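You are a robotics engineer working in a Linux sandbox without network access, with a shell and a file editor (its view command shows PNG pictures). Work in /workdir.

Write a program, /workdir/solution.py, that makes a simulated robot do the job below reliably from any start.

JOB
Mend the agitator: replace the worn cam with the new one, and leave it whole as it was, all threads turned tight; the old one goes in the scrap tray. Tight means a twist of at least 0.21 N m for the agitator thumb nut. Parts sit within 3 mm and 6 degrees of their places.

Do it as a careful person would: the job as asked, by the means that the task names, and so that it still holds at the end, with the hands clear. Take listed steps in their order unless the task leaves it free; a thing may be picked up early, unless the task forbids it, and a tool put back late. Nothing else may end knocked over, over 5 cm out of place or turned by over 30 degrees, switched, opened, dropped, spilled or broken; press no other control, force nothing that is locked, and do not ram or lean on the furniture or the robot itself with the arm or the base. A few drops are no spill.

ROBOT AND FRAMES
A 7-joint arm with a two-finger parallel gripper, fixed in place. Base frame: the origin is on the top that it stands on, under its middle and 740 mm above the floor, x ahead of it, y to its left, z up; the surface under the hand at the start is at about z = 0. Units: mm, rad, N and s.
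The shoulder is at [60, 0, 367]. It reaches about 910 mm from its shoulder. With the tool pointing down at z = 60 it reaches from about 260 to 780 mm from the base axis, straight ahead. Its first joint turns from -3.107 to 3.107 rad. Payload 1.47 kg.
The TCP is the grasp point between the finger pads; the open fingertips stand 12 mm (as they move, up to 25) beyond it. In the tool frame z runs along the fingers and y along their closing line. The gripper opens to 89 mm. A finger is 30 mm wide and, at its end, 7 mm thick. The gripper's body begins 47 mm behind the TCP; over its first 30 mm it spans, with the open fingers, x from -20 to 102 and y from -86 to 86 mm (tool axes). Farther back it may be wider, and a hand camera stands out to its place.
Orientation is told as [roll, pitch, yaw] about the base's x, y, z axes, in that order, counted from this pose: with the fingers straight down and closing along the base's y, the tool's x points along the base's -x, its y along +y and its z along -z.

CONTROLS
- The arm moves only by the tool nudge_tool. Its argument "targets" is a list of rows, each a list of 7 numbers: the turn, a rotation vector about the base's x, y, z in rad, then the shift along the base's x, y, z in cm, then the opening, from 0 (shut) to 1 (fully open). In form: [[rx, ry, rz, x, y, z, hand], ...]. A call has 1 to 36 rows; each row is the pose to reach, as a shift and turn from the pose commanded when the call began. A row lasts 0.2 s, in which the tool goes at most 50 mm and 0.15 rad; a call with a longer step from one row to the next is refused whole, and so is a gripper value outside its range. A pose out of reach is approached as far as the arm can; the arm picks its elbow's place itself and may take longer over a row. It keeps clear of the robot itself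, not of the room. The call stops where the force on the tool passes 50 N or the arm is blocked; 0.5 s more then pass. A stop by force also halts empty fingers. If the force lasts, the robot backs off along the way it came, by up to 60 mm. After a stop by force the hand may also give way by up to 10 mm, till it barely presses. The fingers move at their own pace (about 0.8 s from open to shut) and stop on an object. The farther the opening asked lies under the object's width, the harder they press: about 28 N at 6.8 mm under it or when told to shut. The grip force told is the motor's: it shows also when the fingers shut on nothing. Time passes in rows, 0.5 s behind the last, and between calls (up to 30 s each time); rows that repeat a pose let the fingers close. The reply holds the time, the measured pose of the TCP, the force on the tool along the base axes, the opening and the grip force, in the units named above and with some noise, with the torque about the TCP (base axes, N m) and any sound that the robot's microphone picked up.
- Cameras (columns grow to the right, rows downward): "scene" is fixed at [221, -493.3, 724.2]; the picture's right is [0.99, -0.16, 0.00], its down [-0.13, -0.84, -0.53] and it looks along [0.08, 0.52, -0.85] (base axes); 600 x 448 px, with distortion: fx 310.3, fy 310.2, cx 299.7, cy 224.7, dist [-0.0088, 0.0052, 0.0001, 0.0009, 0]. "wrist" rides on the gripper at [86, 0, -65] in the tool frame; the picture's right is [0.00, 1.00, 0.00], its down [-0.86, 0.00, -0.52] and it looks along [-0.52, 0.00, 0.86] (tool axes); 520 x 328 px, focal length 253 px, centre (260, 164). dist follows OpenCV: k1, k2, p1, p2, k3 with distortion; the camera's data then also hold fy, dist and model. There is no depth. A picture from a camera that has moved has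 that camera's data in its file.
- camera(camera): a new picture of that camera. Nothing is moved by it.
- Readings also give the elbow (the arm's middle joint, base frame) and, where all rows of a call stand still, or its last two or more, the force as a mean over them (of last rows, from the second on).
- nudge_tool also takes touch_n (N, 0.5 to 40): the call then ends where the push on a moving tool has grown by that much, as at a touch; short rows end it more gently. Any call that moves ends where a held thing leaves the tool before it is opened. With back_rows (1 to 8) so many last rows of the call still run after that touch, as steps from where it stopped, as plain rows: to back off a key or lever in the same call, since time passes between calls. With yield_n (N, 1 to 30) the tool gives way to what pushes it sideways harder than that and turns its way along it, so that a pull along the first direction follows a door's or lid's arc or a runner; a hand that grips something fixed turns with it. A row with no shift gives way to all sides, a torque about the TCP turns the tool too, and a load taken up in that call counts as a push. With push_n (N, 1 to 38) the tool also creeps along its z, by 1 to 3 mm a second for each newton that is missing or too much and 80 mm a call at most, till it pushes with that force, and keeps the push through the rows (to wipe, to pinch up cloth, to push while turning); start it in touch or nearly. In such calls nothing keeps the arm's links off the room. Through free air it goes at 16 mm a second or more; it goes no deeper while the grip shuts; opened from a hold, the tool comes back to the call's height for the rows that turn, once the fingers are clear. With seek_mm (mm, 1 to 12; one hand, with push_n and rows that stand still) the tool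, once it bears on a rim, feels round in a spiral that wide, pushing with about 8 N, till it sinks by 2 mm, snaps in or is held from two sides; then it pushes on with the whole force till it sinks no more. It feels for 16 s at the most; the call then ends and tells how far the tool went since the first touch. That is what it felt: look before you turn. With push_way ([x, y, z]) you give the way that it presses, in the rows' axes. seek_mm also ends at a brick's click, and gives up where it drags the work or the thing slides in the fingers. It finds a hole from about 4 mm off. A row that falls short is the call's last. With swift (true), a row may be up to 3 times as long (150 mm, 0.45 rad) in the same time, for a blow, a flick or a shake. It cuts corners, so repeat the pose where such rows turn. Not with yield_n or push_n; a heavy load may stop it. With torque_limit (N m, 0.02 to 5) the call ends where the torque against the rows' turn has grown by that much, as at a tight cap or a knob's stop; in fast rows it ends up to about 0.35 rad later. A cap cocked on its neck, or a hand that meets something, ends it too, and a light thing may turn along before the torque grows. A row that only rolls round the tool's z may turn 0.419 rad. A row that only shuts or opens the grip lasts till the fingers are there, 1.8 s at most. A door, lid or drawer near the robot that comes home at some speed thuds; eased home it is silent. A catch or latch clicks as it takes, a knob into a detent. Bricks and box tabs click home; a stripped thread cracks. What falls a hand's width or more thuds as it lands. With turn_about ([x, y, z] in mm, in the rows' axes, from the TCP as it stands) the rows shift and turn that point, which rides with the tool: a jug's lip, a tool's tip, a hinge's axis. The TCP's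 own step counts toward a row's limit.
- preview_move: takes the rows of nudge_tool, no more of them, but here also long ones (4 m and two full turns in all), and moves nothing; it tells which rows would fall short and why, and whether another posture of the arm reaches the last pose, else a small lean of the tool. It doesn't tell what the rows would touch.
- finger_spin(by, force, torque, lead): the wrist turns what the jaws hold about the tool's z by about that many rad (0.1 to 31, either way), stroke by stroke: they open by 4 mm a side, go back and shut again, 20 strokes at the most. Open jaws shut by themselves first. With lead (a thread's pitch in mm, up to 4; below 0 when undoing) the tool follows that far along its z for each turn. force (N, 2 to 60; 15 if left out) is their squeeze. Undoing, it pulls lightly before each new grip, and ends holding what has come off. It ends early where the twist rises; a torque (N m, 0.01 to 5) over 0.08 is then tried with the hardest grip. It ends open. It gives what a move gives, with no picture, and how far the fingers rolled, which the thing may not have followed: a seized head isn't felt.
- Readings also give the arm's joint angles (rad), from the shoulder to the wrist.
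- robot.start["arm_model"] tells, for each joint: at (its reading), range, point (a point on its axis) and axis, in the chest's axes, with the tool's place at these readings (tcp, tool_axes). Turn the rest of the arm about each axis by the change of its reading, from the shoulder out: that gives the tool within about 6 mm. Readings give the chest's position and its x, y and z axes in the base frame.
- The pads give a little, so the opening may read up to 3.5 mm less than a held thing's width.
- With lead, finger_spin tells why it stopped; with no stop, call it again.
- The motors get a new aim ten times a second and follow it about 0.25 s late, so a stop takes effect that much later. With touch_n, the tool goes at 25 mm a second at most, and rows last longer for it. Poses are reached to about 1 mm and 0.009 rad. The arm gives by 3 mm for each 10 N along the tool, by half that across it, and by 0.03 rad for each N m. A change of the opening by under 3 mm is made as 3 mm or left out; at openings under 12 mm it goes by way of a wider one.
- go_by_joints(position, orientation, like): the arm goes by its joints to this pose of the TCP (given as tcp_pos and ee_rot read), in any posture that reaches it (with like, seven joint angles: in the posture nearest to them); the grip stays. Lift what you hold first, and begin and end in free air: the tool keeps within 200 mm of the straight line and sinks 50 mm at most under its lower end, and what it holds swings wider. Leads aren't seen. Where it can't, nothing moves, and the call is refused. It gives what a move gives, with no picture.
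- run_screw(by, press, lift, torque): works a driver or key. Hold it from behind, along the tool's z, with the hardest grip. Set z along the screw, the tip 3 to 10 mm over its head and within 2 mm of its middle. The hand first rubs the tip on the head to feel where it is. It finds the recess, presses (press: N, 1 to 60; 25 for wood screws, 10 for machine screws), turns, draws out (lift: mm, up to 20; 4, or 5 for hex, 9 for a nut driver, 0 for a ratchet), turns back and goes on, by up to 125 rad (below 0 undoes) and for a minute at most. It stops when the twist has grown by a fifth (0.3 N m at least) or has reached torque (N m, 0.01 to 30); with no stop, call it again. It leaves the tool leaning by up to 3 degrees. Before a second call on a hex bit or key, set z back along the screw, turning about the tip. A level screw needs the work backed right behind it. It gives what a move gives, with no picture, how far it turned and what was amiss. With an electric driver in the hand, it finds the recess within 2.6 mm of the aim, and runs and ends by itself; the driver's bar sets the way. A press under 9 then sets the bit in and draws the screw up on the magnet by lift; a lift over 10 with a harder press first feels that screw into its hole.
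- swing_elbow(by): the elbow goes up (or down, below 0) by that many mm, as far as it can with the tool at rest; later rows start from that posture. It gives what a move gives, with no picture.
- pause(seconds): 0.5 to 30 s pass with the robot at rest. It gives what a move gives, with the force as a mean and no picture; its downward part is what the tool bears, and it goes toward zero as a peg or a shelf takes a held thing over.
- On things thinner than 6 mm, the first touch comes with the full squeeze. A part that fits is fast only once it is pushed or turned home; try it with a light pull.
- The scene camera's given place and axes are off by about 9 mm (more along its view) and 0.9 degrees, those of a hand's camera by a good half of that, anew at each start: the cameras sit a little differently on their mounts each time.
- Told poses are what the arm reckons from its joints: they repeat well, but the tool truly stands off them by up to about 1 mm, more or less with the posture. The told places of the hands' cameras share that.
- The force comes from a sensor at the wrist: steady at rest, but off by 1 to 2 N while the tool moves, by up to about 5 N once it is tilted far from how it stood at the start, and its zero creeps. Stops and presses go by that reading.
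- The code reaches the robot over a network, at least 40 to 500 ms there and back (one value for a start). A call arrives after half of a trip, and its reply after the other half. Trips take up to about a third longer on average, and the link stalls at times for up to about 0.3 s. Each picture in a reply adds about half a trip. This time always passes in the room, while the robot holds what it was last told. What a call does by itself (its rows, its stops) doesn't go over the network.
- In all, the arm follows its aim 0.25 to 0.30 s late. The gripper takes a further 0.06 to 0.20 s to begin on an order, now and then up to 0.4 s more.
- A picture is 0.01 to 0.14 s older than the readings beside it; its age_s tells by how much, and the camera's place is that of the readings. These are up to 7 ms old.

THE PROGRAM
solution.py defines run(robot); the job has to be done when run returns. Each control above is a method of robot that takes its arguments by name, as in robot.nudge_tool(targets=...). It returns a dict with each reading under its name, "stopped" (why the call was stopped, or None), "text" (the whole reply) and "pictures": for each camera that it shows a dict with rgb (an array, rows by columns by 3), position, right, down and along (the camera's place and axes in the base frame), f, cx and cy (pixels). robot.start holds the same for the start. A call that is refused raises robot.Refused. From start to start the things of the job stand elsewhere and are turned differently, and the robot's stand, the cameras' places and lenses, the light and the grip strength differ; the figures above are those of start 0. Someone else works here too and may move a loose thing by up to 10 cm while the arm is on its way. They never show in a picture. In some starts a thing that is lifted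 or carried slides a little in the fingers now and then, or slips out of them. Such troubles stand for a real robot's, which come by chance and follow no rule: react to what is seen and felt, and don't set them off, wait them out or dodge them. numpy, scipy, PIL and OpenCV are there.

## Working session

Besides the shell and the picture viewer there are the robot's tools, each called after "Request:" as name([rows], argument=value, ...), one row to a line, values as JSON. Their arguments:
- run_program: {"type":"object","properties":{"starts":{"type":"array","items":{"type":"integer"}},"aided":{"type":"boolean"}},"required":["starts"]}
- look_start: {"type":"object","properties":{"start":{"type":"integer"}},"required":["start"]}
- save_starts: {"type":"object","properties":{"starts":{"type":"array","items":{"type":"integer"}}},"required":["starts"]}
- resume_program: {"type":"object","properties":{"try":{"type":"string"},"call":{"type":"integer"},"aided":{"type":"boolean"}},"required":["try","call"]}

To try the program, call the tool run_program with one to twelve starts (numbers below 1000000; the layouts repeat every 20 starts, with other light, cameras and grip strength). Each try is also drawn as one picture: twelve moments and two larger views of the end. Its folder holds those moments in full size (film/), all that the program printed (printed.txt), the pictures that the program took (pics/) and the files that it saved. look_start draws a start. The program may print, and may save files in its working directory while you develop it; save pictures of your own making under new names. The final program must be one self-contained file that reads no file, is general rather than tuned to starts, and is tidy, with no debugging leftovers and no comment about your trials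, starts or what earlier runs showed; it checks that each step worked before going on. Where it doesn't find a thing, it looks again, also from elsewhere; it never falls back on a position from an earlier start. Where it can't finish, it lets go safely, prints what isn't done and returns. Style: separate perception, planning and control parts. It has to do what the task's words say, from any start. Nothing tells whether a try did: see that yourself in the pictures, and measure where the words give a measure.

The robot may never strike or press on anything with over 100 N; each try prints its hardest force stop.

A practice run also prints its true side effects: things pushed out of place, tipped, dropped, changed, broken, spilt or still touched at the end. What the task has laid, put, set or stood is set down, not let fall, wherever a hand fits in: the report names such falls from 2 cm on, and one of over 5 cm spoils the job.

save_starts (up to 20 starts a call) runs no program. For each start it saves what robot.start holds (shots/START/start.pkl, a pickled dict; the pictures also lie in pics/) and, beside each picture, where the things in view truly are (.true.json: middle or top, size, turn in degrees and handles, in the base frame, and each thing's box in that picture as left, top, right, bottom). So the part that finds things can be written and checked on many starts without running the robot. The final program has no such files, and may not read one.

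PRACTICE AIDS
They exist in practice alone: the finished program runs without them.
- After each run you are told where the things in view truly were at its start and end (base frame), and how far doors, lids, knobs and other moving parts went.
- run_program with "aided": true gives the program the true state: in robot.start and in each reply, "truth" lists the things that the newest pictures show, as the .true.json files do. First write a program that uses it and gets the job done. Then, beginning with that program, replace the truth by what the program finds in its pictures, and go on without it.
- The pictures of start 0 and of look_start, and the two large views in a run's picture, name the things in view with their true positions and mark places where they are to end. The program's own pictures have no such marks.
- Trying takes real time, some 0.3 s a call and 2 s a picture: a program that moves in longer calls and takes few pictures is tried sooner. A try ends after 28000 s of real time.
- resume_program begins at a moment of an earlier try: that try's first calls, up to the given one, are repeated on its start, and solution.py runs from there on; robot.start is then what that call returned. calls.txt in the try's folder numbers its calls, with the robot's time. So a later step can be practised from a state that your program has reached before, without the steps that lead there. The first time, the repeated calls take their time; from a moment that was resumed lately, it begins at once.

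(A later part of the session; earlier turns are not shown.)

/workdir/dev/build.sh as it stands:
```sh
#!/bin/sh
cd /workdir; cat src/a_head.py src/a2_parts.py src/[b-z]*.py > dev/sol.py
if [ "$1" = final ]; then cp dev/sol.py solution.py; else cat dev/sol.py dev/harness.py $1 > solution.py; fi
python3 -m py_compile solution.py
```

```bash
cd /workdir && cat src/d_plan.py src/e_arm.py
```

```text
# ======================================================================================
# Planning
# ======================================================================================

CELL = 5.0
TALL = 270.0                  # taken for whatever is neither bare table nor a known thing
WRIST_PLAY = 2.2              # how far the wrist turns from its middle
HAND_BODY = np.vstack([box((-45, 45), (-55, 55), (-250, -50), 25),
                       box((-80, -45), (-25, 25), (-140, -85), 20),
                       box((60, 104), (-22, 22), (-95, -47), 12)])


def in_reach(position, axes):
    """Whether the arm reaches a tool pose without being stretched or folded up."""
    flange = position - 247.0 * axes[:, 2] - SHOULDER
    across = flange - (flange @ axes[:, 2]) * axes[:, 2]
    wrist = flange - 76.0 * across / np.linalg.norm(across)
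    return np.linalg.norm(wrist) < 640.0 and np.hypot(*flange[:2]) > 216.0


def within_reach(position, axes):
    """The nearest position, toward or away from the robot, that is in reach."""
    away = heading(bearing(position)) * (5.0 if gap(position, SHOULDER) < 450 else -5.0)
    tries = (position + k * away for k in range(120))
    return next((point for point in tries if in_reach(point, axes)), position)


def upright_axes(grip, yaw):
    """The tool's axes at which a held part stands upright."""
    return turn(yaw * UP) @ turn_between(TOOL_DOWN @ grip.axis, UP) @ TOOL_DOWN


def yaws_at(place, phase=None, period=KNURL, play=WRIST_PLAY):
    """The yaws in step with phase that the wrist allows at a place, the easiest first."""
    easy = easy_yaw(place)
    first = 0.0 if phase is None else wrap(phase - easy, period)
    rolls = [first + k * period for k in range(-12, 13) if abs(first + k * period) <= play]
    return [easy + roll for roll in sorted(rolls or [first], key=abs)]


def grasp_position(part, pose, axes):
    """The TCP at which the fingers hold a standing part by its top, no deeper than its depth."""
    reach = tip_reach(part.width)
    tips = pose.middle + UP * (part.height / 2 - part.depth)
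    pad = min(part.depth / 2, 8.0)
    corner_drop = 15.0 * abs(axes[2, 0]) + pad * abs(axes[2, 2])
    if part.height > 2 * part.depth and pose.middle[2] < AUGER_FOOT:
        corner_drop = pad
    return tips + UP * corner_drop - axes[:, 2] * (reach - pad)


class Bench:
    """What is known of the table and the things on it."""

    def __init__(self, board):
        self.board = board
        self.tray = None
        self.poses = {}
        self.corner = board.middle[:2] - 750.0
        steps = np.arange(301) * CELL
        x, y = np.meshgrid(self.corner[0] + steps, self.corner[1] + steps, indexing="ij")
        self.cells = np.stack([x, y, np.zeros_like(x)], -1)
        self.stand = (np.abs(x) < 140) & (y > -133) & (y < 219)
        self.table = np.ones(x.shape, bool)

    def set_table(self, bare):
        """The table is what was seen bare, with the low things that stood on it then."""
        table = bare | self.board.covers(self.cells, BOARD_HALF + 25)
        table |= ndimage.binary_dilation(self.stand, iterations=12) & (self.cells[..., 0] > 0)
        if self.tray:
            table |= self.tray.covers(self.cells, TRAY_HALF + 25)
        labels, _ = ndimage.label(~table)
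        self.table = table | (np.bincount(labels.ravel())[labels] * CELL ** 2 < 100.0 ** 2)

    def distances(self, place):
        return np.linalg.norm(self.cells[..., :2] - place[:2], axis=-1)

    def lookup(self, grid, points):
        index = np.clip(np.round((points[..., :2] - self.corner) / CELL).astype(int), 0, len(grid) - 1)
        return grid[index[..., 0], index[..., 1]]

    def floor(self, place):
        """The height at which a part stands at a place."""
        if self.board.covers(place, BOARD_HALF):
            return BOARD_TOP
        return TRAY_FLOOR if self.tray and self.tray.covers(place, TRAY_HALF) else 0.0

    def heights(self, without=None):
        """The height of what stands on each cell."""
        heights = np.where(self.table, 0.0, TALL)
        heights[self.stand] = 100.0
        heights[self.distances(SHOULDER) < 85] = SHOULDER[2]
        heights[self.board.covers(self.cells, BOARD_HALF)] = BOARD_TOP
        radius = self.distances(self.board.middle)
        skirt = np.interp(radius, [AUGER_RADIUS, SKIRT_RADIUS], [AUGER_FOOT, 40.0], AUGER_TOP, 0.0)
        heights = np.maximum(heights, np.where(radius < 10, STUD_TOP, skirt))
        if self.tray:
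            heights[self.tray.covers(self.cells, TRAY_HALF + 2)] = TRAY_RIM
            heights[self.tray.covers(self.cells, TRAY_HALF - 5)] = TRAY_FLOOR
        for part, pose in self.poses.items():
            if part is not without:
                rims = outline(part, pose)
                near = self.distances(pose.middle) < max(gap(point, pose.middle) for point in rims) + 2
                heights[near] = np.maximum(heights[near], rims[:, 2].max())
        return heights

    def crowding(self, without, opening):
        """A function that tells how near the hand comes to things: 0 is roomy, from 100 on it may touch."""
        heights = self.heights(without)
        grown = [(ndimage.maximum_filter(heights, cells), cost) for cells, cost in ((3, 100.0), (7, 3.0), (13, 1.0))]
        hand = np.vstack(finger_boxes(opening) + [HAND_BODY])

        def cost(position, axes):
            points = position + hand @ axes.T
            return sum(weight * (1 + inside.mean() * 10) for grid, weight in grown
                       if (inside := self.lookup(grid, points) > points[:, 2]).any())
        return cost

    def travel_height(self, start, goal, held, hang):
        """The TCP's height at which the hand, and what hangs that far under it, pass over everything."""
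        heights = self.heights(held)
        heights[self.stand] = 100.0
        way = np.linspace(start, goal, 60)
        under = self.lookup(ndimage.maximum_filter(heights, 29), way).max() + hang + 20.0
        around = self.lookup(ndimage.maximum_filter(heights, 47), way).max() - 20.0
        return max(under, around)

    def parking_spots(self, part, avoid=()):
        """Free places on the table for a part, as (cost, place), the best first."""
        heights = self.heights(part)
        room = ndimage.distance_transform_edt(heights == 0) * CELL
        headroom = ndimage.distance_transform_edt(heights < 45) * CELL
        reach = self.distances(SHOULDER)
        cost = (self.distances(self.board.middle) + 3 * np.maximum(0, 75 - room) + 2 * np.maximum(0, 125 - headroom)
                + np.maximum(0, np.abs(reach - 470) - 110)) / 100
        cost[(room < part.radius + 22) | (reach < 290) | (reach > 665)] = np.inf
        for place in avoid:
            cost[self.distances(place) < 70] = np.inf
        spots = []
        while len(spots) < 12 and np.isfinite(cost.min()):
            best = np.unravel_index(np.argmin(cost), cost.shape)
            spots.append((cost[best], self.cells[best]))
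            cost[self.distances(self.cells[best]) < 35] = np.inf
        return spots

    def tray_spots(self):
        """Places in the tray, as (cost, place); its middle is best."""
        offsets = box((-44, 44), (-26, 26), (0, 0), 9)
        middle = at_height(self.tray.middle, TRAY_FLOOR)
        return [(np.linalg.norm(offset / [44, 26, 1]), middle + turn(self.tray.yaw * UP) @ offset)
                for offset in offsets]

    def plan_put(self, part, grip, spots, yaw_now):
        """The best (place, TCP, axes) to set a held part down upright on one of the spots, or None."""
        crowding = self.crowding(part, part.width + 12)
        plans = []
        for cost, place in spots:
            for yaw in yaws_at(place, period=np.pi / 10, play=2.0):
                axes = upright_axes(grip, yaw)
                position = standing(part, place, place[2]).middle - axes @ grip.middle
                if in_reach(position, axes) and in_reach(position + 60 * UP, axes):
                    effort = 0.3 * abs(yaw - easy_yaw(place)) + 0.2 * abs(wrap(yaw - yaw_now))
                    plans.append((cost + effort + crowding(position + 4 * UP, axes), place, position, axes))
        best = min(plans, key=lambda plan: plan[0], default=None)
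        return best[1:] if best and best[0] < 100 else None

    def plan_grasp(self, part, pose, phase=None, least_lean=0.0):
        """The best (axes, opening) to take a standing part; the tool leans only where it must."""
        plans = []
        for spare in (26.0, 12.0):
            opening = min(part.width + spare, FULL_OPENING)
            crowding = self.crowding(part, opening)
            for lean in np.arange(least_lean, 0.8, 0.1):
                for yaw in yaws_at(pose.middle, phase if lean == 0 else None, play=2.0):
                    axes = tool_axes(yaw, lean)
                    position = grasp_position(part, pose, axes)
                    if in_reach(position, axes) and in_reach(position + 60 * UP, axes):
                        effort = 0.3 * abs(yaw - easy_yaw(pose.middle)) + (lean > 0) * (8 + 10 * lean) - spare / 10
                        plans.append((effort + crowding(position, axes), axes, opening))
        best = min(plans, key=lambda plan: plan[0], default=None)
        return best and best[1:]

    def lean_for_tray(self):
        """The least lean of the tool at which it reaches well into the tray."""
        pose = standing(WORN_CAM, self.tray.middle - 15 * heading(bearing(self.tray.middle)), TRAY_FLOOR)
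        if gap(pose.middle, SHOULDER) < 500:
            return 0.0
        for lean in np.arange(0.0, 0.7, 0.1):
            axes = tool_axes(easy_yaw(pose.middle), lean)
            if in_reach(grasp_position(WORN_CAM, pose, axes), axes):
                return float(lean)
        return 0.7


# ======================================================================================
# Control: the arm
# ======================================================================================

class Dropped(Trouble):
    """The held part has left the fingers."""


class Arm:
    """Moves the tool, and keeps track of the pose that was last commanded (the aim)."""

    def __init__(self, robot):
        self.robot = robot
        self.reading = robot.start
        self.opening = FULL_OPENING
        self.load = None          # the width of the part that is being carried
        self.heard = ""
        self.aim_here()

    @property
    def position(self):
        return np.array(self.reading["tcp_pos"], float)

    @property
    def axes(self):
        return Rotation.from_euler("xyz", self.reading["ee_rot"]).as_matrix() @ TOOL_DOWN

    @property
    def yaw(self):
        return yaw_and_swing(self.axes)[0]

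    @property
    def roll(self):
        """How far the wrist is turned from its middle."""
        joint = self.reading["joint angles"][6]
        return wrap(yaw_and_swing(self.aim_axes)[0] - easy_yaw(self.aim) + joint) - joint

    @property
    def width(self):
        return self.reading["grip_width"]

    @property
    def force(self):
        return np.array(self.reading.get("mean force", self.reading["force"]), float)

    def aim_here(self):
        self.aim, self.aim_axes = self.position, self.axes

    def take_reply(self, reply):
        self.reading = reply
        self.heard += f" {reply.get('heard', '')}".rstrip()
        if self.load is not None and self.width < self.load - 4.0:
            self.load = None
            self.aim_here()
            raise Dropped("a part slipped out of the fingers")

    def send(self, steps, **options):
        """Run rows of (turn, shift) from the aim; tell whether the call was stopped."""
        rows = [[*map(float, spin), *map(float, shift / 10), self.opening / FULL_OPENING] for spin, shift in steps]
        reply = self.robot.nudge_tool(targets=rows, **options)
        self.aim, self.aim_axes = self.aim + steps[-1][1], turn(steps[-1][0]) @ self.aim_axes
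        self.take_reply(reply)
        if reply["stopped"] or "out of reach" in reply["text"]:
            self.aim_here()
        return bool(reply["stopped"])

    def path(self, position, axes, step):
        """Poses from the aim to a goal that keep off the robot's column and the wrist's stop."""
        (yaw0, swing0), (yaw1, swing1) = yaw_and_swing(self.aim_axes), yaw_and_swing(axes)
        sweep = wrap(yaw1 - easy_yaw(position)) - self.roll + bearing(position) - bearing(self.aim)
        closest = min(gap(self.aim, SHOULDER), gap(position, SHOULDER), 300.0)

        def point(share):
            straight = self.aim + (position - self.aim) * share
            return straight + heading(bearing(straight)) * max(0.0, closest - gap(straight, SHOULDER))

        length = 20 * np.linalg.norm(np.diff([point(k / 20) for k in range(21)], axis=0), axis=1).max()
        count = int(np.ceil(max(length / step, np.hypot(sweep, np.linalg.norm(swing1 - swing0)) / 0.125, 1)))
        return [(point(share), turn((yaw0 + sweep * share) * UP) @ turn(swing0 + (swing1 - swing0) * share) @ TOOL_DOWN)
                for share in np.arange(1, count + 1) / count]

    def move(self, position, axes=None, step=40.0):
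        """Go through free air to a pose."""
        poses = self.path(position, self.aim_axes if axes is None else axes, step)
        for first in range(0, len(poses), 22):
            if self.send([(turn_vector(axes @ self.aim_axes.T), point - self.aim) for point, axes in poses[first:first + 22]]):
                raise Trouble(f"the arm was stopped ({self.reading['stopped']})")
        self.aim = self.aim + 0.5 * (self.position - self.aim)
        self.aim_axes = turn(0.5 * turn_vector(self.axes @ self.aim_axes.T)) @ self.aim_axes

    def rise(self, height, step=40.0):
        self.move(self.aim + height * UP, step=step)

    def shift(self, shift, still=0):
        """One small step from the aim, with rows at rest after it."""
        return self.send([(np.zeros(3), np.asarray(shift, float))] * (1 + still))

    def settle(self, position, axes, tolerance=0.35):
        """Go to a pose and correct it by the readings."""
        self.move(position, axes, step=25.0)
        for _ in range(5):
            error, twist = position - self.position, turn_vector(axes @ self.axes.T)
            if np.hypot(*error[:2]) < tolerance and abs(error[2]) < 1.0 and np.linalg.norm(twist) < 0.01:
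                return
            self.send([(0.7 * twist, 0.8 * error)])
        if np.linalg.norm(position - self.position) > 3.0:
            raise Trouble("the arm does not reach its aim")

    def lower(self, z, step=1.0, touch=3.0):
        """Go straight down to a height or to a touch; tell whether there was a touch."""
        drop = z - self.position[2]
        count = int(np.clip(np.ceil(abs(drop) / step), 1, 36))
        return self.send([(np.zeros(3), UP * drop * (k + 1) / count) for k in range(count)], touch_n=touch)

    def push(self, force, rows=4, **options):
        """Press down with a force, then take the load off again; give the height that was reached."""
        self.send([(np.zeros(3), np.zeros(3))] * rows, push_n=force, **options)
        reached = self.position[2]
        self.relax()
        return reached

    def relax(self):
        """Let the aim come up till the tool no longer presses."""
        for _ in range(4):
            if self.reading["force"][2] < 2.0:
                break
            self.shift(0.33 * self.reading["force"][2] * UP)
        self.aim_here()

    def screw(self, angle, about, step, **options):
        """Turn about an upright axis and follow a right-hand thread; tell whether it was stopped."""
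        count = int(np.ceil(abs(angle) / step))
        arm = at_height(self.position - about, 0)
        angles = angle * np.arange(1, count + 1) / count
        return self.send([(a * UP, turn(a * UP) @ arm - arm + UP * PITCH * a / (2 * np.pi)) for a in angles], **options)

    def jaws(self, opening):
        """Drive the fingers to an opening; give the width at which they stand."""
        self.load = None
        self.opening = float(np.clip(opening, 0.0, FULL_OPENING))
        self.shift(np.zeros(3), still=1)
        return self.width

    def straighten(self):
        """Bring the elbow into the upright plane through the tool, if the robot finds a way."""
        joints = self.reading["joint angles"]
        if abs(joints[2]) < 0.3:
            return
        like = [float(bearing(self.position)), joints[1], 0.0, joints[3], 0.0, joints[5], float(-self.roll)]
        try:
            self.take_reply(self.robot.go_by_joints(position=self.reading["tcp_pos"],
                                                    orientation=self.reading["ee_rot"], like=like))
        except self.robot.Refused:
            return
        self.aim_here()
```

```bash
cd /workdir && cat src/f_job.py dev/harness.py
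```

```text
# ======================================================================================
# Control: handling parts
# ======================================================================================

CAMERA_IN_TOOL = np.array([87.0, 0.0, -65.0])
SQUEEZE = 8.0                 # the opening asked lies this far under a part's width
ATTEMPTS = 6


class Handler:
    """Looks at parts, takes them, carries them and sets them down."""

    def __init__(self, robot):
        self.robot = robot
        self.arm = Arm(robot)
        self.mount, self.gains = np.zeros(6), np.ones(3)
        self.bench = None
        self.held = None          # the part in the fingers
        self.grip = None          # its pose in the tool frame
        self.grip_yaws = {}       # the yaw at which each part was let go

    # ---- looking ----

    def look(self):
        arm = self.arm
        picture = Picture(self.robot.camera(camera="wrist")["pictures"]["wrist"], self.mount, self.gains)
        shapes = finger_boxes(arm.width) + ([outline(self.held, self.grip)] if self.held else [])
        for shape in shapes:
            picture.hide(arm.position + shape @ arm.axes.T)
        return picture

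    def look_at(self, place, height, axes=None):
        """A picture with a place in its upper half, clear of the fingers."""
        axes = tool_axes(easy_yaw(place)) if axes is None else axes
        ahead = heading(yaw_and_swing(axes)[0])
        camera = axes @ CAMERA_IN_TOOL
        slope = np.tan(0.3 - np.arcsin(axes[2, 0]))
        position = at_height(place - camera - ahead * slope * (height + camera[2] - place[2]), height)
        self.travel(within_reach(position, axes), axes)
        return self.look()

    def survey(self):
        """Find the agitator, calibrate the hand camera on it and map the table around it."""
        arm = self.arm
        pictures = [Picture(shot) for shot in self.robot.start["pictures"].values()]
        lookouts = iter(sorted((-1.3, -0.65, 0.0, 0.65, 1.3), key=lambda way: abs(way - bearing(arm.position))))
        while True:
            guess = spot_agitator(pictures)
            if guess is not None:
                views = self.circle_around(guess)
                found = calibrate(views, guess)
                if found:
                    break
            way = next(lookouts, None)
            if way is None:
                raise Trouble("the agitator was not found")
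            position = at_height(SHOULDER + 420 * heading(way), 460.0)
            arm.move(at_height(arm.aim, 420.0))
            arm.move(position, tool_axes(easy_yaw(position), 0.45))
            pictures = [self.look(), Picture(self.robot.camera(camera="scene")["pictures"]["scene"])]
        self.mount, axis = found
        self.gains = white_gains(views, axis)
        for view in views:
            view.remount(self.mount)
            view.rebalance(self.gains)
        self.bench = bench = Bench(Plate(axis, board_yaw(views, axis)))
        trays = sorted(filter(None, map(find_tray, views)), key=lambda tray: not tray[1])
        bench.tray = trays[0][0] if trays else None
        bench.set_table(bare_top(views, axis, bench.cells))
        for part in (WORN_CAM, SEAL, NUT, CUP):
            bench.poses[part] = standing(part, axis, part.seat)
        for view in views:
            for pixels in blobs(view.mask("green"), 40):
                pose = find_standing(view, NEW_CAM, standing(NEW_CAM, view.on_level(pixels.mean(0), 25), 0), 25)
                if pose is not None and bench.lookup(bench.table, pose.middle):
                    bench.poses[NEW_CAM] = pose

    def circle_around(self, place):
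        """Pictures all round from high over a place, then from close over the cup."""
        arm = self.arm
        side = np.sign(arm.roll) or 1.0
        views = []
        for roll, aside, height in ((2.2, 0, 420), (0.75, 0, 420), (-0.75, 0, 420), (-2.2, 0, 420),
                                    (-1.8, 0, 295), (1.8, 0, 295), (0, -35, 295), (0, 35, 295)):
            axes = tool_axes(easy_yaw(place) + side * roll)
            arm.move(within_reach(at_height(place, height) + aside * axes[:, 1], axes), axes)
            if roll == 0.75:
                arm.straighten()
            arm.shift(np.zeros(3))
            views.append(self.look())
        return views

    def find_tray(self):
        """Look at the tray till all of it is seen."""
        for _ in range(4):
            lean = 0.3 if gap(self.bench.tray.middle, SHOULDER) > 600 else 0.0
            found = find_tray(self.look_at(self.bench.tray.middle, 340.0, tool_axes(easy_yaw(self.bench.tray.middle), lean)))
            if found:
                self.bench.tray = found[0]
                if found[1]:
                    return
        raise Trouble("the scrap tray was not found")

    def search(self, part):
        raise Trouble(f"the {part.name} was not found")

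    def check_grip(self):
        """Measure the held part anew, if it has moved between the fingers."""
        arm, picture = self.arm, self.look()
        expected = self.grip.out_of(arm.position, arm.axes)
        seen = find_in_hand(picture, self.held, expected, arm.axes)
        if seen is None:
            raise Trouble(f"the {self.held.name} is not seen in the fingers")
        tops = [pose.middle + pose.axis * self.held.height / 2 for pose in (expected, seen)]
        if np.linalg.norm(np.subtract(*picture.project(np.array(tops)))) > 0.8 or seen.axis @ expected.axis < np.cos(0.04):
            self.grip = seen.into(arm.position, arm.axes)
        return picture

    # ---- moving ----

    def travel(self, position, axes):
        """Go to a pose over everything that is in the way."""
        arm = self.arm
        hang = 35.0 + (self.held.height - self.held.depth if self.held else 0.0)
        height = self.bench.travel_height(arm.aim, position, self.held, hang)
        if gap(arm.aim, position) > 25:
            if arm.aim[2] < height - 5:
                arm.move(within_reach(at_height(arm.aim, height), arm.aim_axes))
            if position[2] < height - 5:
                arm.move(within_reach(at_height(position, height), axes), axes)
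        arm.move(position, axes)

    def close_on(self, part, pose):
        """Shut the fingers on a part that stands at pose, and note how it sits in them."""
        arm = self.arm
        width = arm.jaws(part.width - SQUEEZE)
        if not -3.0 < width - part.width < 4.0:
            arm.jaws(part.width + 20)
            raise Trouble(f"the fingers missed the {part.name}")
        self.note_grip(part, pose)

    def note_grip(self, part, pose):
        arm = self.arm
        centred = pose.into(arm.position, arm.axes)
        centred.middle[1] = 0.0
        picture = self.look()
        guess = centred.out_of(arm.position, arm.axes)
        seen = fit_pose([picture], part, guess, (2, 2, 0.1, 0.004, 0.004, 0.004), start=find_standing(picture, part, guess, 4.0))
        self.held, self.grip = part, seen.into(arm.position, arm.axes)
        arm.load = arm.width

    def let_go(self, spare=12.0):
        arm, part = self.arm, self.held
        self.bench.poses[part] = self.grip.out_of(arm.position, arm.axes)
        self.grip_yaws[part] = arm.yaw
        self.held = None
        arm.jaws(arm.width + spare)

    def pick_up(self, part, least_lean=0.0):
        """Take a part from the table; it is looked at twice on the way down, as it may have been moved."""
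        arm, bench = self.arm, self.bench
        for _ in range(ATTEMPTS):
            if part not in bench.poses:
                self.search(part)
            pose = bench.poses[part]
            plan = bench.plan_grasp(part, pose, self.grip_yaws.get(part), least_lean)
            if plan is None:
                raise Trouble(f"the {part.name} is out of reach")
            axes, opening = plan
            far = self.look_at(pose.middle, pose.middle[2] + part.height / 2 + 110.0, axes)
            seen = find_standing(far, part, pose, 60.0)
            if seen is None:
                del bench.poses[part]
                continue
            bench.poses[part] = seen
            if gap(seen.middle, pose.middle) > 12:
                continue
            arm.opening = opening
            arm.move(grasp_position(part, seen, axes) + (part.depth + 12) * UP, axes)
            arm.shift(np.zeros(3))
            near = self.look()
            if find_standing(near, part, seen, 3.0) is None:
                continue
            bench.poses[part] = pose = fit_pose([far, near], part, seen, (3, 3, 1, 0.004, 0.004, 0.004))
            position = grasp_position(part, pose, axes)
            arm.settle(position + (part.depth + 4) * UP, axes, 0.5)
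            if arm.lower(position[2], 2.5) and arm.position[2] > position[2] + 2:
                arm.rise(40.0)
                continue
            self.close_on(part, pose)
            return
        raise Trouble(f"the {part.name} could not be picked up")

    def set_down(self, place, axes):
        """Lower the held part on to a place; tell whether it stands there and was let go."""
        arm, part = self.arm, self.held
        goal = standing(part, place, place[2]).middle
        self.travel(goal + 45 * UP - axes @ self.grip.middle, axes)
        self.check_grip()
        axes = upright_axes(self.grip, yaw_and_swing(axes)[0])
        position = goal - axes @ self.grip.middle
        arm.move(position + 40 * UP, axes)
        touched = arm.lower(position[2] + 5, 5.0, 4.0) or arm.lower(position[2] - 5)
        if not touched or arm.position[2] > position[2] + 7:
            arm.rise(40.0)
            return False
        self.let_go()
        self.bench.poses[part] = standing(part, self.bench.poses[part].middle, place[2])
        arm.rise(part.depth + 25, 20.0)
        return True

    def park(self):
        """Set the held part down on a free piece of the table."""
        blocked = []
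        for _ in range(ATTEMPTS):
            plan = self.bench.plan_put(self.held, self.grip, self.bench.parking_spots(self.held, blocked), self.arm.yaw)
            if plan is None:
                break
            if self.set_down(plan[0], plan[2]):
                return
            blocked.append(plan[0])
        raise Trouble(f"there is no room to set the {self.held.name} down")


# ======================================================================================
# Control: the job
# ======================================================================================

STROKE = 6 * KNURL
TIGHT = 0.30                  # N m; the job asks for 0.21


class Mender(Handler):
    """The steps of the repair."""

    def __init__(self, robot):
        super().__init__(robot)
        self.flats = None         # a yaw at which the jaws sit squarely on the nut's knurl
        self.home_yaws = {}       # the yaw at which each part came off
        self.thread = 0.0         # how far the nut was turned while it still held
        self.dogs = 0.0

    @property
    def axis(self):
        return self.bench.board.middle

    def reach_over(self, part, axes):
        """Bring the open fingers round a part on the agitator."""
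        arm = self.arm
        position = grasp_position(part, self.bench.poses[part], axes)
        arm.opening = min(part.width + 24, FULL_OPENING)
        self.travel(position + (part.depth + 25) * UP, axes)
        arm.settle(position + (part.depth + 4) * UP, axes, 0.5)
        if arm.lower(position[2], 2.5) and arm.position[2] > position[2] + 2:
            raise Trouble(f"something is in the way of the {part.name}")

    def lift_off(self, part, lean=0.0):
        """Draw a part up off the shaft."""
        arm, pose = self.arm, self.bench.poses[part]
        self.reach_over(part, tool_axes(yaws_at(self.axis, self.flats)[0], lean))
        self.close_on(part, pose)
        self.home_yaws[part] = arm.yaw
        self.draw_up()

    def draw_up(self):
        arm, part = self.arm, self.held
        others = [pose.middle[2] + other.height / 2 for other, pose in self.bench.poses.items()
                  if other is not part and gap(pose.middle, self.axis) < 20]
        arm.rise(max(others + [STUD_TOP]) + 22 - part.seat, 8.0)

    def remove(self, part):
        self.lift_off(part)
        self.park()

    def feel_flats(self, position):
        """Find a yaw at which the jaws close farthest on the nut."""
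        arm = self.arm
        yaws, widths = arm.yaw + KNURL * np.arange(3) / 3, []
        for yaw in yaws:
            arm.move(position, tool_axes(yaw))
            widths.append(arm.jaws(NUT.width - SQUEEZE))
            arm.jaws(NUT.width + 12)
        self.flats = np.angle(-np.sum((widths - np.mean(widths)) * np.exp(2j * np.pi * yaws / KNURL))) * KNURL / (2 * np.pi)

    def regrip_nut(self, z, yaw):
        arm = self.arm
        if arm.opening < NUT.width:
            arm.jaws(NUT.width + 12)
        arm.settle(at_height(self.axis, z), tool_axes(yaw), 0.6)
        if abs(arm.jaws(NUT.width - SQUEEZE) - NUT.width) > 3.0:
            raise Trouble("the fingers missed the thumb nut")

    def holds_fast(self):
        """Pull lightly on what the fingers grip; if it holds, come back down."""
        arm = self.arm
        before = arm.position[2]
        arm.shift(3.0 * UP, still=2)
        if arm.position[2] - before > 1.3:
            return False
        arm.shift(-3.0 * UP)
        return True

    def unscrew_nut(self):
        arm = self.arm
        self.reach_over(NUT, tool_axes(easy_yaw(self.axis) - STROKE / 2))
        z = arm.position[2]
        self.feel_flats(at_height(self.axis, z))
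        first = yaws_at(self.axis, self.flats)[0] - STROKE / 2
        for stroke in range(20):
            self.thread = stroke * STROKE
            self.regrip_nut(z + PITCH * self.thread / (2 * np.pi), first)
            if arm.screw(STROKE, self.axis, 0.14):
                raise Trouble("the thumb nut does not turn")
            if not self.holds_fast():
                break
        else:
            raise Trouble("the thumb nut does not come off")
        self.note_grip(NUT, standing(NUT, self.axis, NUT.seat + arm.position[2] - z))
        arm.rise(20.0, 8.0)
        self.park()

    def scrap_worn_cam(self):
        bench = self.bench
        self.find_tray()
        self.lift_off(WORN_CAM, bench.lean_for_tray())
        self.dogs = dog_turn(self.check_grip(), self.grip.out_of(self.arm.position, self.arm.axes))
        plan = bench.plan_put(WORN_CAM, self.grip, bench.tray_spots(), self.arm.yaw)
        if plan is None or not self.set_down(plan[0], plan[2]):
            raise Trouble("the worn cam could not be set into the tray")
        self.find_tray()

    def fetch(self, part):
        """Take a part with the tool upright; one that needs a leaning tool is first brought nearer."""
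        for _ in range(ATTEMPTS):
            self.pick_up(part)
            if self.grip.axis[2] < -np.cos(0.05):
                return
            self.park()
        raise Trouble(f"the {part.name} cannot be taken squarely")

    def hold_over_shaft(self, yaw, foot):
        """Bring the held part upright over the shaft, its foot at a height; give the TCP's height at its seat."""
        arm, part = self.arm, self.held
        axes = upright_axes(self.grip, yaw)
        self.travel(standing(part, self.axis, foot + 20).middle - axes @ self.grip.middle, axes)
        self.check_grip()
        axes = upright_axes(self.grip, yaw)
        position = standing(part, self.axis, foot).middle - axes @ self.grip.middle
        arm.settle(position, axes, 0.3)
        return position[2] - foot + part.seat

    def slide_on(self, part):
        """Slide the cam or the seal down the shaft to its seat."""
        arm = self.arm
        self.fetch(part)
        if part is NEW_CAM:
            arm.rise(20.0)
            dogs = dog_turn(self.check_grip(), self.grip.out_of(arm.position, arm.axes))
            yaw = yaws_at(self.axis, arm.yaw + self.dogs - dogs, np.pi / 2)[0]
        else:
            yaw = self.home_yaws[part]
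        seated = self.hold_over_shaft(yaw, STUD_TOP + 3)
        for _ in range(4):
            arm.lower(seated - 3, 1.0, 2.5)
            if arm.position[2] < seated + 2.0:
                break
            arm.push(8.0, seek_mm=4.0)
        else:
            raise Trouble(f"the {part.name} does not go down the shaft")
        self.let_go(20.0)
        arm.rise(35.0, 20.0)
        self.bench.poses[part] = standing(part, self.axis, part.seat)
        self.look()

    def screw_nut(self):
        arm = self.arm
        self.fetch(NUT)
        first = easy_yaw(self.axis) + STROKE / 2
        for _ in range(3):
            seated = self.hold_over_shaft(first, STUD_TOP + 3)
            arm.lower(seated + 3, 0.7, 2.5)
            arm.shift(-0.8 * UP)
            arm.screw(-STROKE, self.grip.out_of(arm.position, arm.axes).middle, 0.14)
            if self.holds_fast():
                break
        else:
            raise Trouble("the thumb nut does not catch the thread")
        self.held, arm.load = None, None
        self.bench.poses[NUT] = standing(NUT, self.axis, NUT.seat)
        z, turned = arm.position[2], STROKE
        for _ in range(20):
            self.regrip_nut(z - PITCH * (turned - STROKE) / (2 * np.pi), first)
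            slow = turned + STROKE > self.thread - 0.5
            if any(arm.screw(-STROKE / (1 + slow), self.axis, 0.06 if slow else 0.14, torque_limit=0.18) for _ in range(1 + slow)):
                if self.tighten():
                    break
            turned += wrap(first - arm.yaw - STROKE / 2) + STROKE / 2
            first = yaws_at(self.axis, arm.yaw)[0] + STROKE / 2
        else:
            raise Trouble("the thumb nut does not come tight")
        arm.jaws(NUT.width + 20)
        arm.rise(35.0, 20.0)
        self.look()

    def twist(self):
        moments = []
        for _ in range(5):
            self.arm.shift(np.zeros(3))
            moments.append(self.arm.reading["moment"][2])
        return float(np.median(moments))

    def tighten(self):
        for _ in range(10):
            self.arm.screw(-0.035, self.axis, 0.02)
            if self.twist() > TIGHT:
                return True
        return False

    def snap_cup(self):
        arm = self.arm
        self.fetch(CUP)
        seated = self.hold_over_shaft(self.home_yaws[CUP], NUT.seat + NUT.height + 3)
        arm.lower(seated - 3, 1.5, 3.0)
        if arm.position[2] > seated + 3.5:
            raise Trouble("the softener cup does not go down")
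        self.let_go()
        arm.rise(CUP.depth + 10, 15.0)
        opening = 2 * CUP.hole - 5
        arm.jaws(opening)
        rim = CUP.seat + CUP.height + tip_reach(opening)
        arm.settle(at_height(self.axis, rim + 5), tool_axes(arm.yaw))
        arm.lower(rim - 3)
        arm.heard = ""
        for force in (24.0, 31.0, 38.0):
            arm.push(force, 7)
            if "snap" in arm.heard:
                break
        arm.rise(40.0, 20.0)
        arm.jaws(FULL_OPENING)
        self.look()
        if "snap" not in arm.heard:
            raise Trouble("the softener cup did not snap home")


def run(robot):
    mender = Mender(robot)
    steps = [("find the agitator", mender.survey),
             ("take off the softener cup", lambda: mender.remove(CUP)),
             ("undo the thumb nut", mender.unscrew_nut),
             ("take off the seal", lambda: mender.remove(SEAL)),
             ("put the worn cam in the scrap tray", mender.scrap_worn_cam),
             ("fit the new cam", lambda: mender.slide_on(NEW_CAM)),
             ("put the seal back", lambda: mender.slide_on(SEAL)),
             ("tighten the thumb nut", mender.screw_nut),
             ("press the softener cup home", mender.snap_cup)]
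    for index, (_, step) in enumerate(steps):
        try:
            step()
        except (Trouble, robot.Refused) as trouble:
            print(f"Stopped: {trouble}. Not done: {'; '.join(name for name, _ in steps[index:])}.")
            return
    print("The agitator is mended.")


# ---------------- development harness ----------------
import pickle as _pk, inspect as _ins, traceback as _tb, time as _time, re as _re
np.set_printoptions(precision=2,suppress=True,linewidth=220)
_LOG=open('log.txt','w'); _SHOTS=[]; _STATE={}
def _log(*a): print(*a,file=_LOG,flush=True)
_NAMES={'softener cup':'softener cup','thumb nut':'agitator thumb nut','seal':'agitator seal','worn cam':'worn cam','new cam':'new cam'}
def _truth(part):
    for t in _STATE.get('truth') or []:
        if t['name']==_NAMES[part.name]: return t
def _where(): return '>'.join(f.function for f in reversed(_ins.stack(0)[2:12]) if f.function not in ('run','_run','<lambda>','send','<module>','w','_run_code','_run_module_as_main','<genexpr>','call','persist'))
class _Proxy:
    def __init__(s,r): s._r=r; s.start=r.start; s.Refused=r.Refused; s.n=0
    def __getattr__(s,name):
        def call(**kw):
            s.n+=1
            try: r=getattr(s._r,name)(**kw)
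            except s._r.Refused as e: _log(f'#{s.n} REFUSED',name,_where(),e); raise
            if name=='camera':
                _STATE['truth']=r.get('truth'); m=_STATE['m']
                _SHOTS.append(dict(n=s.n,where=_where(),pic=r['pictures'][kw['camera']],truth=r.get('truth'),mount=m.mount,gains=m.gains,pos=m.arm.position,axes=m.arm.axes,width=m.arm.width,held=m.held and m.held.name,grip=m.held and (m.grip.middle,m.grip.axis)))
                _log(f'#{s.n} PIC {len(_SHOTS)-1}',_where())
            else:
                ex=[x for x in r['text'].split('\n') if not x.startswith(('time','tcp_pos','ee_rot','force','moment','grip_width','grasp_force','joint','elbow','chest','stopped in','mean force','stops so far'))]
                q=r['joint angles']
                _log(f"#{s.n} t{r['time']} {_where()} p{r['tcp_pos']} y{r['ee_rot'][2]} F{r['force']} Mz{r['moment'][2]} w{r['grip_width']}/{r['grasp_force']} q3 {q[2]} q7 {q[6]}",('STOP '+r['stopped'][8:75]) if r['stopped'] else '',*ex)
            return r
        return call
def _fmt(x):
    if isinstance(x,Pose): return f'{x.middle} ax{x.axis}'
    if isinstance(x,Plate): return f'{x.middle[:2]} {np.degrees(x.yaw):.0f}'
    if isinstance(x,(tuple,list)): return '('+', '.join(_fmt(y) for y in x[:4])+')'
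    if isinstance(x,np.ndarray) and x.shape==(3,3): y,s=yaw_and_swing(x); return f'yaw{y:.2f} lean{s[1]:.2f}'
    if isinstance(x,float): return f'{x:.3f}'
    return str(x)
def _wrapf(f):
    def w(*a,**k):
        t0=_time.process_time(); r=f(*a,**k); part=next((x for x in a if isinstance(x,Part)),None); t=part and _truth(part)
        _log('   =',f.__name__,part.name if part else '',_fmt(r),f"| TRUE {t['centre']} y{t['yaw']} t{t['tilt']}" if t else '',f'err {r.middle-t["centre"]}' if t and isinstance(r,Pose) else '',f'{_time.process_time()-t0:.1f}s')
        return r
    return w
for _n in 'spot_agitator calibrate board_yaw find_tray find_standing fit_pose find_in_hand dog_turn find_anyhow find_on_shaft'.split():
    if _n in globals(): globals()[_n]=_wrapf(globals()[_n])
for _c,_ns in ((Bench,'plan_put plan_grasp lean_for_tray plan_righting'),(Mender,'twist holds_fast')):
    for _n in _ns.split():
        if hasattr(_c,_n): setattr(_c,_n,_wrapf(getattr(_c,_n)))
_init=Mender.__init__
def _i(s,r): _init(s,r); _STATE['m']=s
Mender.__init__=_i
def _ti(s,*a): Exception.__init__(s,*a); _log('!!! TROUBLE',type(s).__name__,*a,_where())
Trouble.__init__=_ti
_run=run
def run(robot):
    try: _run(_Proxy(robot))
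    finally:
        for x in _SHOTS: x['pic']=dict(x['pic'],rgb=cv2.imencode('.png',x['pic']['rgb'])[1])
        _pk.dump(_SHOTS,open('shots.pkl','wb'))
        b=_STATE['m'].bench
        if b is not None: cv2.imwrite('map.png',np.clip(b.heights()**.5*15,0,255).astype(np.uint8).T[::-1])
```

```bash
cd /workdir && dev/build.sh && python3 -c "
import json;print([t['name'] for t in json.load(open('shots/0/pics/000_scene.true.json'))])" ; ls shots/0 shots/0/pics
```

```text
shots/0:
pics
start.pkl

shots/0/pics:
000_scene.json
000_scene.png
000_scene.true.json
000_wrist.json
000_wrist.png
000_wrist.true.jsonTraceback (most recent call last):
  File "<string>", line 2, in <module>
    import json;print([t['name'] for t in json.load(open('shots/0/pics/000_scene.true.json'))])
                       ~^^^^^^^^
TypeError: string indices must be integers, not 'str'
```

Request:
run_program(starts=[5,6], aided=true)

```text
start 5: the program ran to its end; ended at 752 s after 370 calls; force stops 0; side effects: ag cup is still touched; picture: runs/014_start5/film.png
truly, at the start (base frame, mm): agitator base middle [460.0, 318.0, 86.0], turned 0.0 degrees; agitator auger middle [460.0, 318.0, 131.0], turned 0.0 degrees; new cam middle [711.0, 167.0, 17.0], turned -67.0 degrees; softener cup middle [460.0, 318.0, 214.0], turned 0.0 degrees; scrap top [222.0, 393.0, 4.0], turned 35.0 degrees
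truly, at the end (base frame, mm): agitator base middle [460.0, 318.0, 86.0], turned 0.0 degrees; agitator auger middle [460.0, 318.0, 131.0], turned 0.0 degrees; new cam middle [460.0, 318.0, 173.0], turned 4.0 degrees; agitator seal middle [460.0, 318.0, 195.0], turned 0.0 degrees; agitator thumb nut middle [460.0, 318.0, 206.0], turned 150.0 degrees; softener cup middle [460.0, 317.0, 259.0], turned -2.0 degrees; worn cam middle [224.0, 393.0, 21.0], turned 31.0 degrees; scrap top [222.0, 393.0, 4.0], turned 35.0 degrees; scrap tray middle [222.0, 393.0, 15.0], turned 35.0 degrees
Stopped: the softener cup does not go down. Not done: press the softener cup home.

start 6: the program ran to its end; ended at 281 s after 128 calls; force stops 0; side effects: none; picture: runs/014_start6/film.png
truly, at the start (base frame, mm): agitator base middle [409.0, 41.0, 86.0], turned -45.0 degrees; agitator auger middle [409.0, 41.0, 131.0], turned -45.0 degrees; new cam middle [546.0, -171.0, 17.0], turned -2.0 degrees; softener cup middle [409.0, 41.0, 214.0], turned -45.0 degrees; scrap top [255.0, 326.0, 4.0], turned -58.0 degrees
truly, at the end (base frame, mm): agitator base middle [408.0, 41.0, 86.0], turned -45.0 degrees; agitator auger middle [408.0, 41.0, 131.0], turned -45.0 degrees; new cam middle [546.0, -171.0, 17.0], turned -2.0 degrees; agitator seal middle [409.0, 41.0, 195.0], turned -45.0 degrees; agitator thumb nut middle [525.0, -28.0, 14.0], turned 52.0 degrees; softener cup middle [559.0, 196.0, 38.0], turned -28.0 degrees; worn cam middle [409.0, 41.0, 173.0], turned -45.0 degrees; scrap top [255.0, 326.0, 4.0], turned -58.0 degrees; leaflet middle [836.0, -48.0, 133.0], turned -63.0 degrees
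Stopped: a part slipped out of the fingers. Not done: undo the thumb nut; take off the seal; put the worn cam in the scrap tray; fit the new cam; put the seal back; tighten the thumb nut; press the softener cup home.
```

```bash
cd /workdir && grep -E '^   =|TROUBLE' runs/014_start5/log.txt | cut -c1-200
```

```text
   = spot_agitator  [444. 308.   0.]   0.2s
   = calibrate  ([-0.01 -0.    0.01 -2.21 -2.55 -0.19], [460.02 318.02   0.  ])   1.1s
   = board_yaw  -0.017   0.0s
   = find_tray  None   0.0s
   = find_tray  ([222.85 395.25] 35, True)   0.0s
   = find_tray  ([223.17 394.06] 35, True)   0.0s
   = find_tray  ([222.5  393.02] 35, True)   0.0s
   = find_tray  ([222.56 391.78] 35, False)   0.0s
   = find_tray  None   0.0s
   = find_tray  ([223.49 394.78] 35, True)   0.0s
   = find_tray  ([222.73 395.43] 34, True)   0.0s
   = find_standing new cam [709.94 165.58  17.  ] ax[0. 0. 1.] | TRUE [711.0, 167.0, 17.0] y-67.0 t0 err [-1.06 -1.42  0.  ] 0.0s
   = find_standing new cam [709.82 166.    17.  ] ax[0. 0. 1.] | TRUE [711.0, 167.0, 17.0] y-67.0 t0 err [-1.18 -1.    0.  ] 0.0s
   = find_standing new cam [711. 165.  17.] ax[0. 0. 1.] | TRUE [711.0, 167.0, 17.0] y-67.0 t0 err [-0. -2.  0.] 0.0s
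   = find_standing softener cup [459.99 318.7  214.  ] ax[-0.  0.  1.] | TRUE [460.0, 318.0, 214.0] y0.0 t0 err [-0.01  0.7   0.  ] 0.0s
   = fit_pose softener cup [459.62 318.29 213.98] ax[0. 0. 1.] | TRUE [460.0, 318.0, 214.0] y0.0 t0 err [-0.38  0.29 -0.02] 0.0s
   = plan_put softener cup ([460.02 103.02   0.  ], [460.4  102.73  64.12], yaw-2.89 lean0.00) | TRUE [460.0, 318.0, 214.0] y0.0 t0  0.0s
   = fit_pose softener cup [460.5  103.07  82.64] ax[ 0. -0.  1.] | TRUE [461.0, 103.0, 83.0] y-24.0 t0 err [-0.5   0.07 -0.36] 0.0s
   = find_in_hand softener cup [460.5  103.07  82.64] ax[ 0. -0.  1.] | TRUE [461.0, 103.0, 83.0] y-24.0 t0 err [-0.5   0.07 -0.36] 0.3s
   = holds_fast  True   0.0s
   = holds_fast  True   0.0s
   = holds_fast  True   0.0s
   = holds_fast  True   0.0s
   = holds_fast  True   0.0s
   = holds_fast  True   0.0s
   = holds_fast  True   0.0s
   = holds_fast  True   0.0s
   = holds_fast  False   0.0s
   = find_standing thumb nut [459.41 317.79 215.5 ] ax[ 0. -0.  1.] | TRUE [460.0, 318.0, 215.0] y145.0 t0 err [-0.59 -0.21  0.5 ] 0.0s
   = fit_pose thumb nut [459.42 317.36 215.44] ax[ 0. -0.  1.] | TRUE [460.0, 318.0, 215.0] y145.0 t0 err [-0.58 -0.64  0.44] 0.0s
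   = plan_put thumb nut ([350.02 508.02   0.  ], [350.48 507.35  26.86], yaw-2.09 lean-0.01) | TRUE [460.0, 318.0, 215.0] y145.0 t0  0.0s
   = fit_pose thumb nut [349.22 505.47  47.77] ax[0.01 0.01 1.  ] | TRUE [350.0, 508.0, 49.0] y61.0 t0 err [-0.78 -2.53 -1.23] 0.0s
   = find_in_hand thumb nut [349.22 505.47  47.77] ax[0.01 0.01 1.  ] | TRUE [350.0, 508.0, 49.0] y61.0 t0 err [-0.78 -2.53 -1.23] 0.2s
   = find_standing seal [459.83 317.77 194.5 ] ax[-0.  0.  1.] | TRUE [460.0, 318.0, 195.0] y0.0 t0 err [-0.17 -0.23 -0.5 ] 0.0s
   = fit_pose seal [459.98 317.43 194.47] ax[-0. -0.  1.] | TRUE [460.0, 318.0, 195.0] y0.0 t0 err [-0.02 -0.57 -0.53] 0.0s
   = plan_put seal ([615.02 108.02   0.  ], [615.03 108.33  27.03], yaw-2.95 lean0.00) | TRUE [460.0, 318.0, 195.0] y0.0 t0  0.0s
   = fit_pose seal [612.25 108.09  47.06] ax[0.02 0.   1.  ] | TRUE [615.0, 109.0, 50.0] y-25.0 t0 err [-2.75 -0.91 -2.94] 0.0s
   = find_in_hand seal [612.25 108.09  47.06] ax[0.02 0.   1.  ] | TRUE [615.0, 109.0, 50.0] y-25.0 t0 err [-2.75 -0.91 -2.94] 0.2s
   = find_tray  ([222.53 392.45] 35, True)   0.0s
   = lean_for_tray  0.000   0.0s
   = find_standing worn cam None | TRUE [460.0, 318.0, 173.0] y0.0 t0  0.0s
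   = fit_pose worn cam [459.63 317.33 172.94] ax[-0. -0.  1.] | TRUE [460.0, 318.0, 173.0] y0.0 t0 err [-0.37 -0.67 -0.06] 0.0s
   = fit_pose worn cam [458.87 316.02 243.78] ax[ 0. -0.  1.] | TRUE [461.0, 317.0, 245.0] y0.0 t0 err [-2.13 -0.98 -1.22] 0.0s
   = find_in_hand worn cam [458.87 316.02 243.78] ax[ 0. -0.  1.] | TRUE [461.0, 317.0, 245.0] y0.0 t0 err [-2.13 -0.98 -1.22] 0.2s
   = dog_turn  -0.024   0.0s
   = plan_put worn cam ([222.53 392.45   4.  ], [223.35 393.56  49.56], yaw-1.96 lean-0.00) | TRUE [461.0, 317.0, 245.0] y0.0 t0  0.2s
   = fit_pose worn cam [222.54 392.09  65.31] ax[ 0.   -0.01  1.  ] | TRUE [223.0, 393.0, 66.0] y31.0 t0 err [-0.46 -0.91 -0.69] 0.0s
   = find_in_hand worn cam [222.54 392.09  65.31] ax[ 0.   -0.01  1.  ] | TRUE [223.0, 393.0, 66.0] y31.0 t0 err [-0.46 -0.91 -0.69] 0.2s
   = find_tray  ([222.03 394.56] 35, True)   0.0s
   = plan_grasp new cam (yaw-2.89 lean0.00, 68.000) | TRUE [711.0, 167.0, 17.0] y-67.0 t0  0.1s
   = find_standing new cam [710.48 166.88  17.  ] ax[0. 0. 1.] | TRUE [711.0, 167.0, 17.0] y-67.0 t0 err [-0.52 -0.12  0.  ] 0.0s
   = find_standing new cam [709.73 167.13  17.  ] ax[0. 0. 1.] | TRUE [711.0, 167.0, 17.0] y-67.0 t0 err [-1.27  0.13  0.  ] 0.0s
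   = fit_pose new cam [709.87 167.12  16.49] ax[-0. -0.  1.] | TRUE [711.0, 167.0, 17.0] y-67.0 t0 err [-1.13  0.12 -0.51] 0.0s
   = find_standing new cam [709.87 167.12  16.49] ax[-0. -0.  1.] | TRUE [711.0, 168.0, 17.0] y-67.0 t0 err [-1.13 -0.88 -0.51] 0.0s
   = fit_pose new cam [709.58 167.04  16.46] ax[-0. -0.  1.] | TRUE [711.0, 168.0, 17.0] y-67.0 t0 err [-1.42 -0.96 -0.54] 0.0s
   = fit_pose new cam [709.61 167.19  35.51] ax[-0.01 -0.    1.  ] | TRUE [711.0, 167.0, 37.0] y-67.0 t0 err [-1.39  0.19 -1.49] 0.0s
   = find_in_hand new cam [709.61 167.19  35.51] ax[-0.01 -0.    1.  ] | TRUE [711.0, 167.0, 37.0] y-67.0 t0 err [-1.39  0.19 -1.49] 0.2s
   = dog_turn  0.409   0.0s
   = fit_pose new cam [459.9  317.27 245.81] ax[0. 0. 1.] | TRUE [460.0, 319.0, 247.0] y3.0 t0 err [-0.1  -1.73 -1.19] 0.0s
   = find_in_hand new cam [459.9  317.27 245.81] ax[0. 0. 1.] | TRUE [460.0, 319.0, 247.0] y3.0 t0 err [-0.1  -1.73 -1.19] 0.2s
   = plan_grasp seal (yaw-2.95 lean0.00, 61.500) | TRUE [618.0, 109.0, 5.0] y-25.0 t0  0.1s
   = find_standing seal [617.51 108.3    4.5 ] ax[0. 0. 1.] | TRUE [618.0, 109.0, 5.0] y-25.0 t0 err [-0.49 -0.7  -0.5 ] 0.1s
   = find_standing seal [617.85 108.39   4.5 ] ax[0. 0. 1.] | TRUE [618.0, 109.0, 5.0] y-25.0 t0 err [-0.15 -0.61 -0.5 ] 0.0s
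   = fit_pose seal [617.57 108.39   4.2 ] ax[-0. -0.  1.] | TRUE [618.0, 109.0, 5.0] y-25.0 t0 err [-0.43 -0.61 -0.8 ] 0.0s
   = find_standing seal [617.6  108.85   4.2 ] ax[-0. -0.  1.] | TRUE [618.0, 109.0, 5.0] y-25.0 t0 err [-0.4  -0.15 -0.8 ] 0.0s
   = fit_pose seal [617.67 108.51   4.17] ax[-0. -0.  1.] | TRUE [618.0, 109.0, 5.0] y-25.0 t0 err [-0.33 -0.49 -0.83] 0.0s
   = fit_pose seal [457.51 316.25 231.41] ax[0.01 0.01 1.  ] | TRUE [460.0, 318.0, 234.0] y0.0 t0 err [-2.49 -1.75 -2.59] 0.0s
   = find_in_hand seal [457.51 316.25 231.41] ax[0.01 0.01 1.  ] | TRUE [460.0, 318.0, 234.0] y0.0 t0 err [-2.49 -1.75 -2.59] 0.2s
   = plan_grasp thumb nut (yaw-2.09 lean0.00, 56.500) | TRUE [351.0, 510.0, 7.0] y60.0 t0  0.1s
   = find_standing thumb nut [351.76 510.68   7.  ] ax[0. 0. 1.] | TRUE [351.0, 510.0, 7.0] y60.0 t0 err [0.76 0.68 0.  ] 0.1s
   = find_standing thumb nut [351.43 510.11   7.  ] ax[0. 0. 1.] | TRUE [351.0, 510.0, 7.0] y60.0 t0 err [0.43 0.11 0.  ] 0.0s
   = fit_pose thumb nut [351.47 510.15   6.85] ax[-0. -0.  1.] | TRUE [351.0, 510.0, 7.0] y60.0 t0 err [ 0.47  0.15 -0.15] 0.0s
   = find_standing thumb nut [350.81 510.25   6.85] ax[-0. -0.  1.] | TRUE [351.0, 511.0, 7.0] y60.0 t0 err [-0.19 -0.75 -0.15] 0.0s
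   = fit_pose thumb nut [351.03 510.07   6.79] ax[-0. -0.  1.] | TRUE [351.0, 511.0, 7.0] y60.0 t0 err [ 0.03 -0.93 -0.21] 0.0s
   = fit_pose thumb nut [460.51 317.63 235.12] ax[ 0.01 -0.    1.  ] | TRUE [459.0, 319.0, 237.0] y147.0 t0 err [ 1.51 -1.37 -1.88] 0.0s
   = find_in_hand thumb nut [460.51 317.63 235.12] ax[ 0.01 -0.    1.  ] | TRUE [459.0, 319.0, 237.0] y147.0 t0 err [ 1.51 -1.37 -1.88] 0.2s
   = holds_fast  True   0.0s
   = twist  0.020   0.0s
   = twist  0.020   0.0s
   = twist  -0.050   0.0s
   = twist  -0.070   0.0s
   = twist  0.000   0.0s
   = twist  -0.020   0.0s
   = twist  0.110   0.0s
   = twist  0.200   0.0s
   = twist  0.310   0.0s
   = plan_grasp softener cup (yaw-2.89 lean0.00, 84.000) | TRUE [460.0, 103.0, 38.0] y-24.0 t0  0.1s
   = find_standing softener cup [460.52 103.17  38.  ] ax[0. 0. 1.] | TRUE [460.0, 103.0, 38.0] y-24.0 t0 err [0.52 0.17 0.  ] 0.1s
   = find_standing softener cup [460.05 103.17  38.  ] ax[0. 0. 1.] | TRUE [460.0, 103.0, 38.0] y-24.0 t0 err [0.05 0.17 0.  ] 0.0s
   = fit_pose softener cup [460.44 103.15  38.24] ax[ 0. -0.  1.] | TRUE [460.0, 103.0, 38.0] y-24.0 t0 err [0.44 0.15 0.24] 0.0s
   = find_standing softener cup None | TRUE [460.0, 103.0, 38.0] y-25.0 t0  0.0s
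   = fit_pose softener cup [460.19 103.5   38.15] ax[ 0. -0.  1.] | TRUE [460.0, 103.0, 38.0] y-25.0 t0 err [0.19 0.5  0.15] 0.0s
   = fit_pose softener cup [464.26 322.18 260.63] ax[-0.28 -0.23  0.93] | TRUE [460.0, 318.0, 274.0] y0.0 t0 err [  4.26   4.18 -13.37] 0.0s
   = find_in_hand softener cup [464.26 322.18 260.63] ax[-0.28 -0.23  0.93] | TRUE [460.0, 318.0, 274.0] y0.0 t0 err [  4.26   4.18 -13.37] 0.3s
!!! TROUBLE Trouble the softener cup does not go down snap_cup
```

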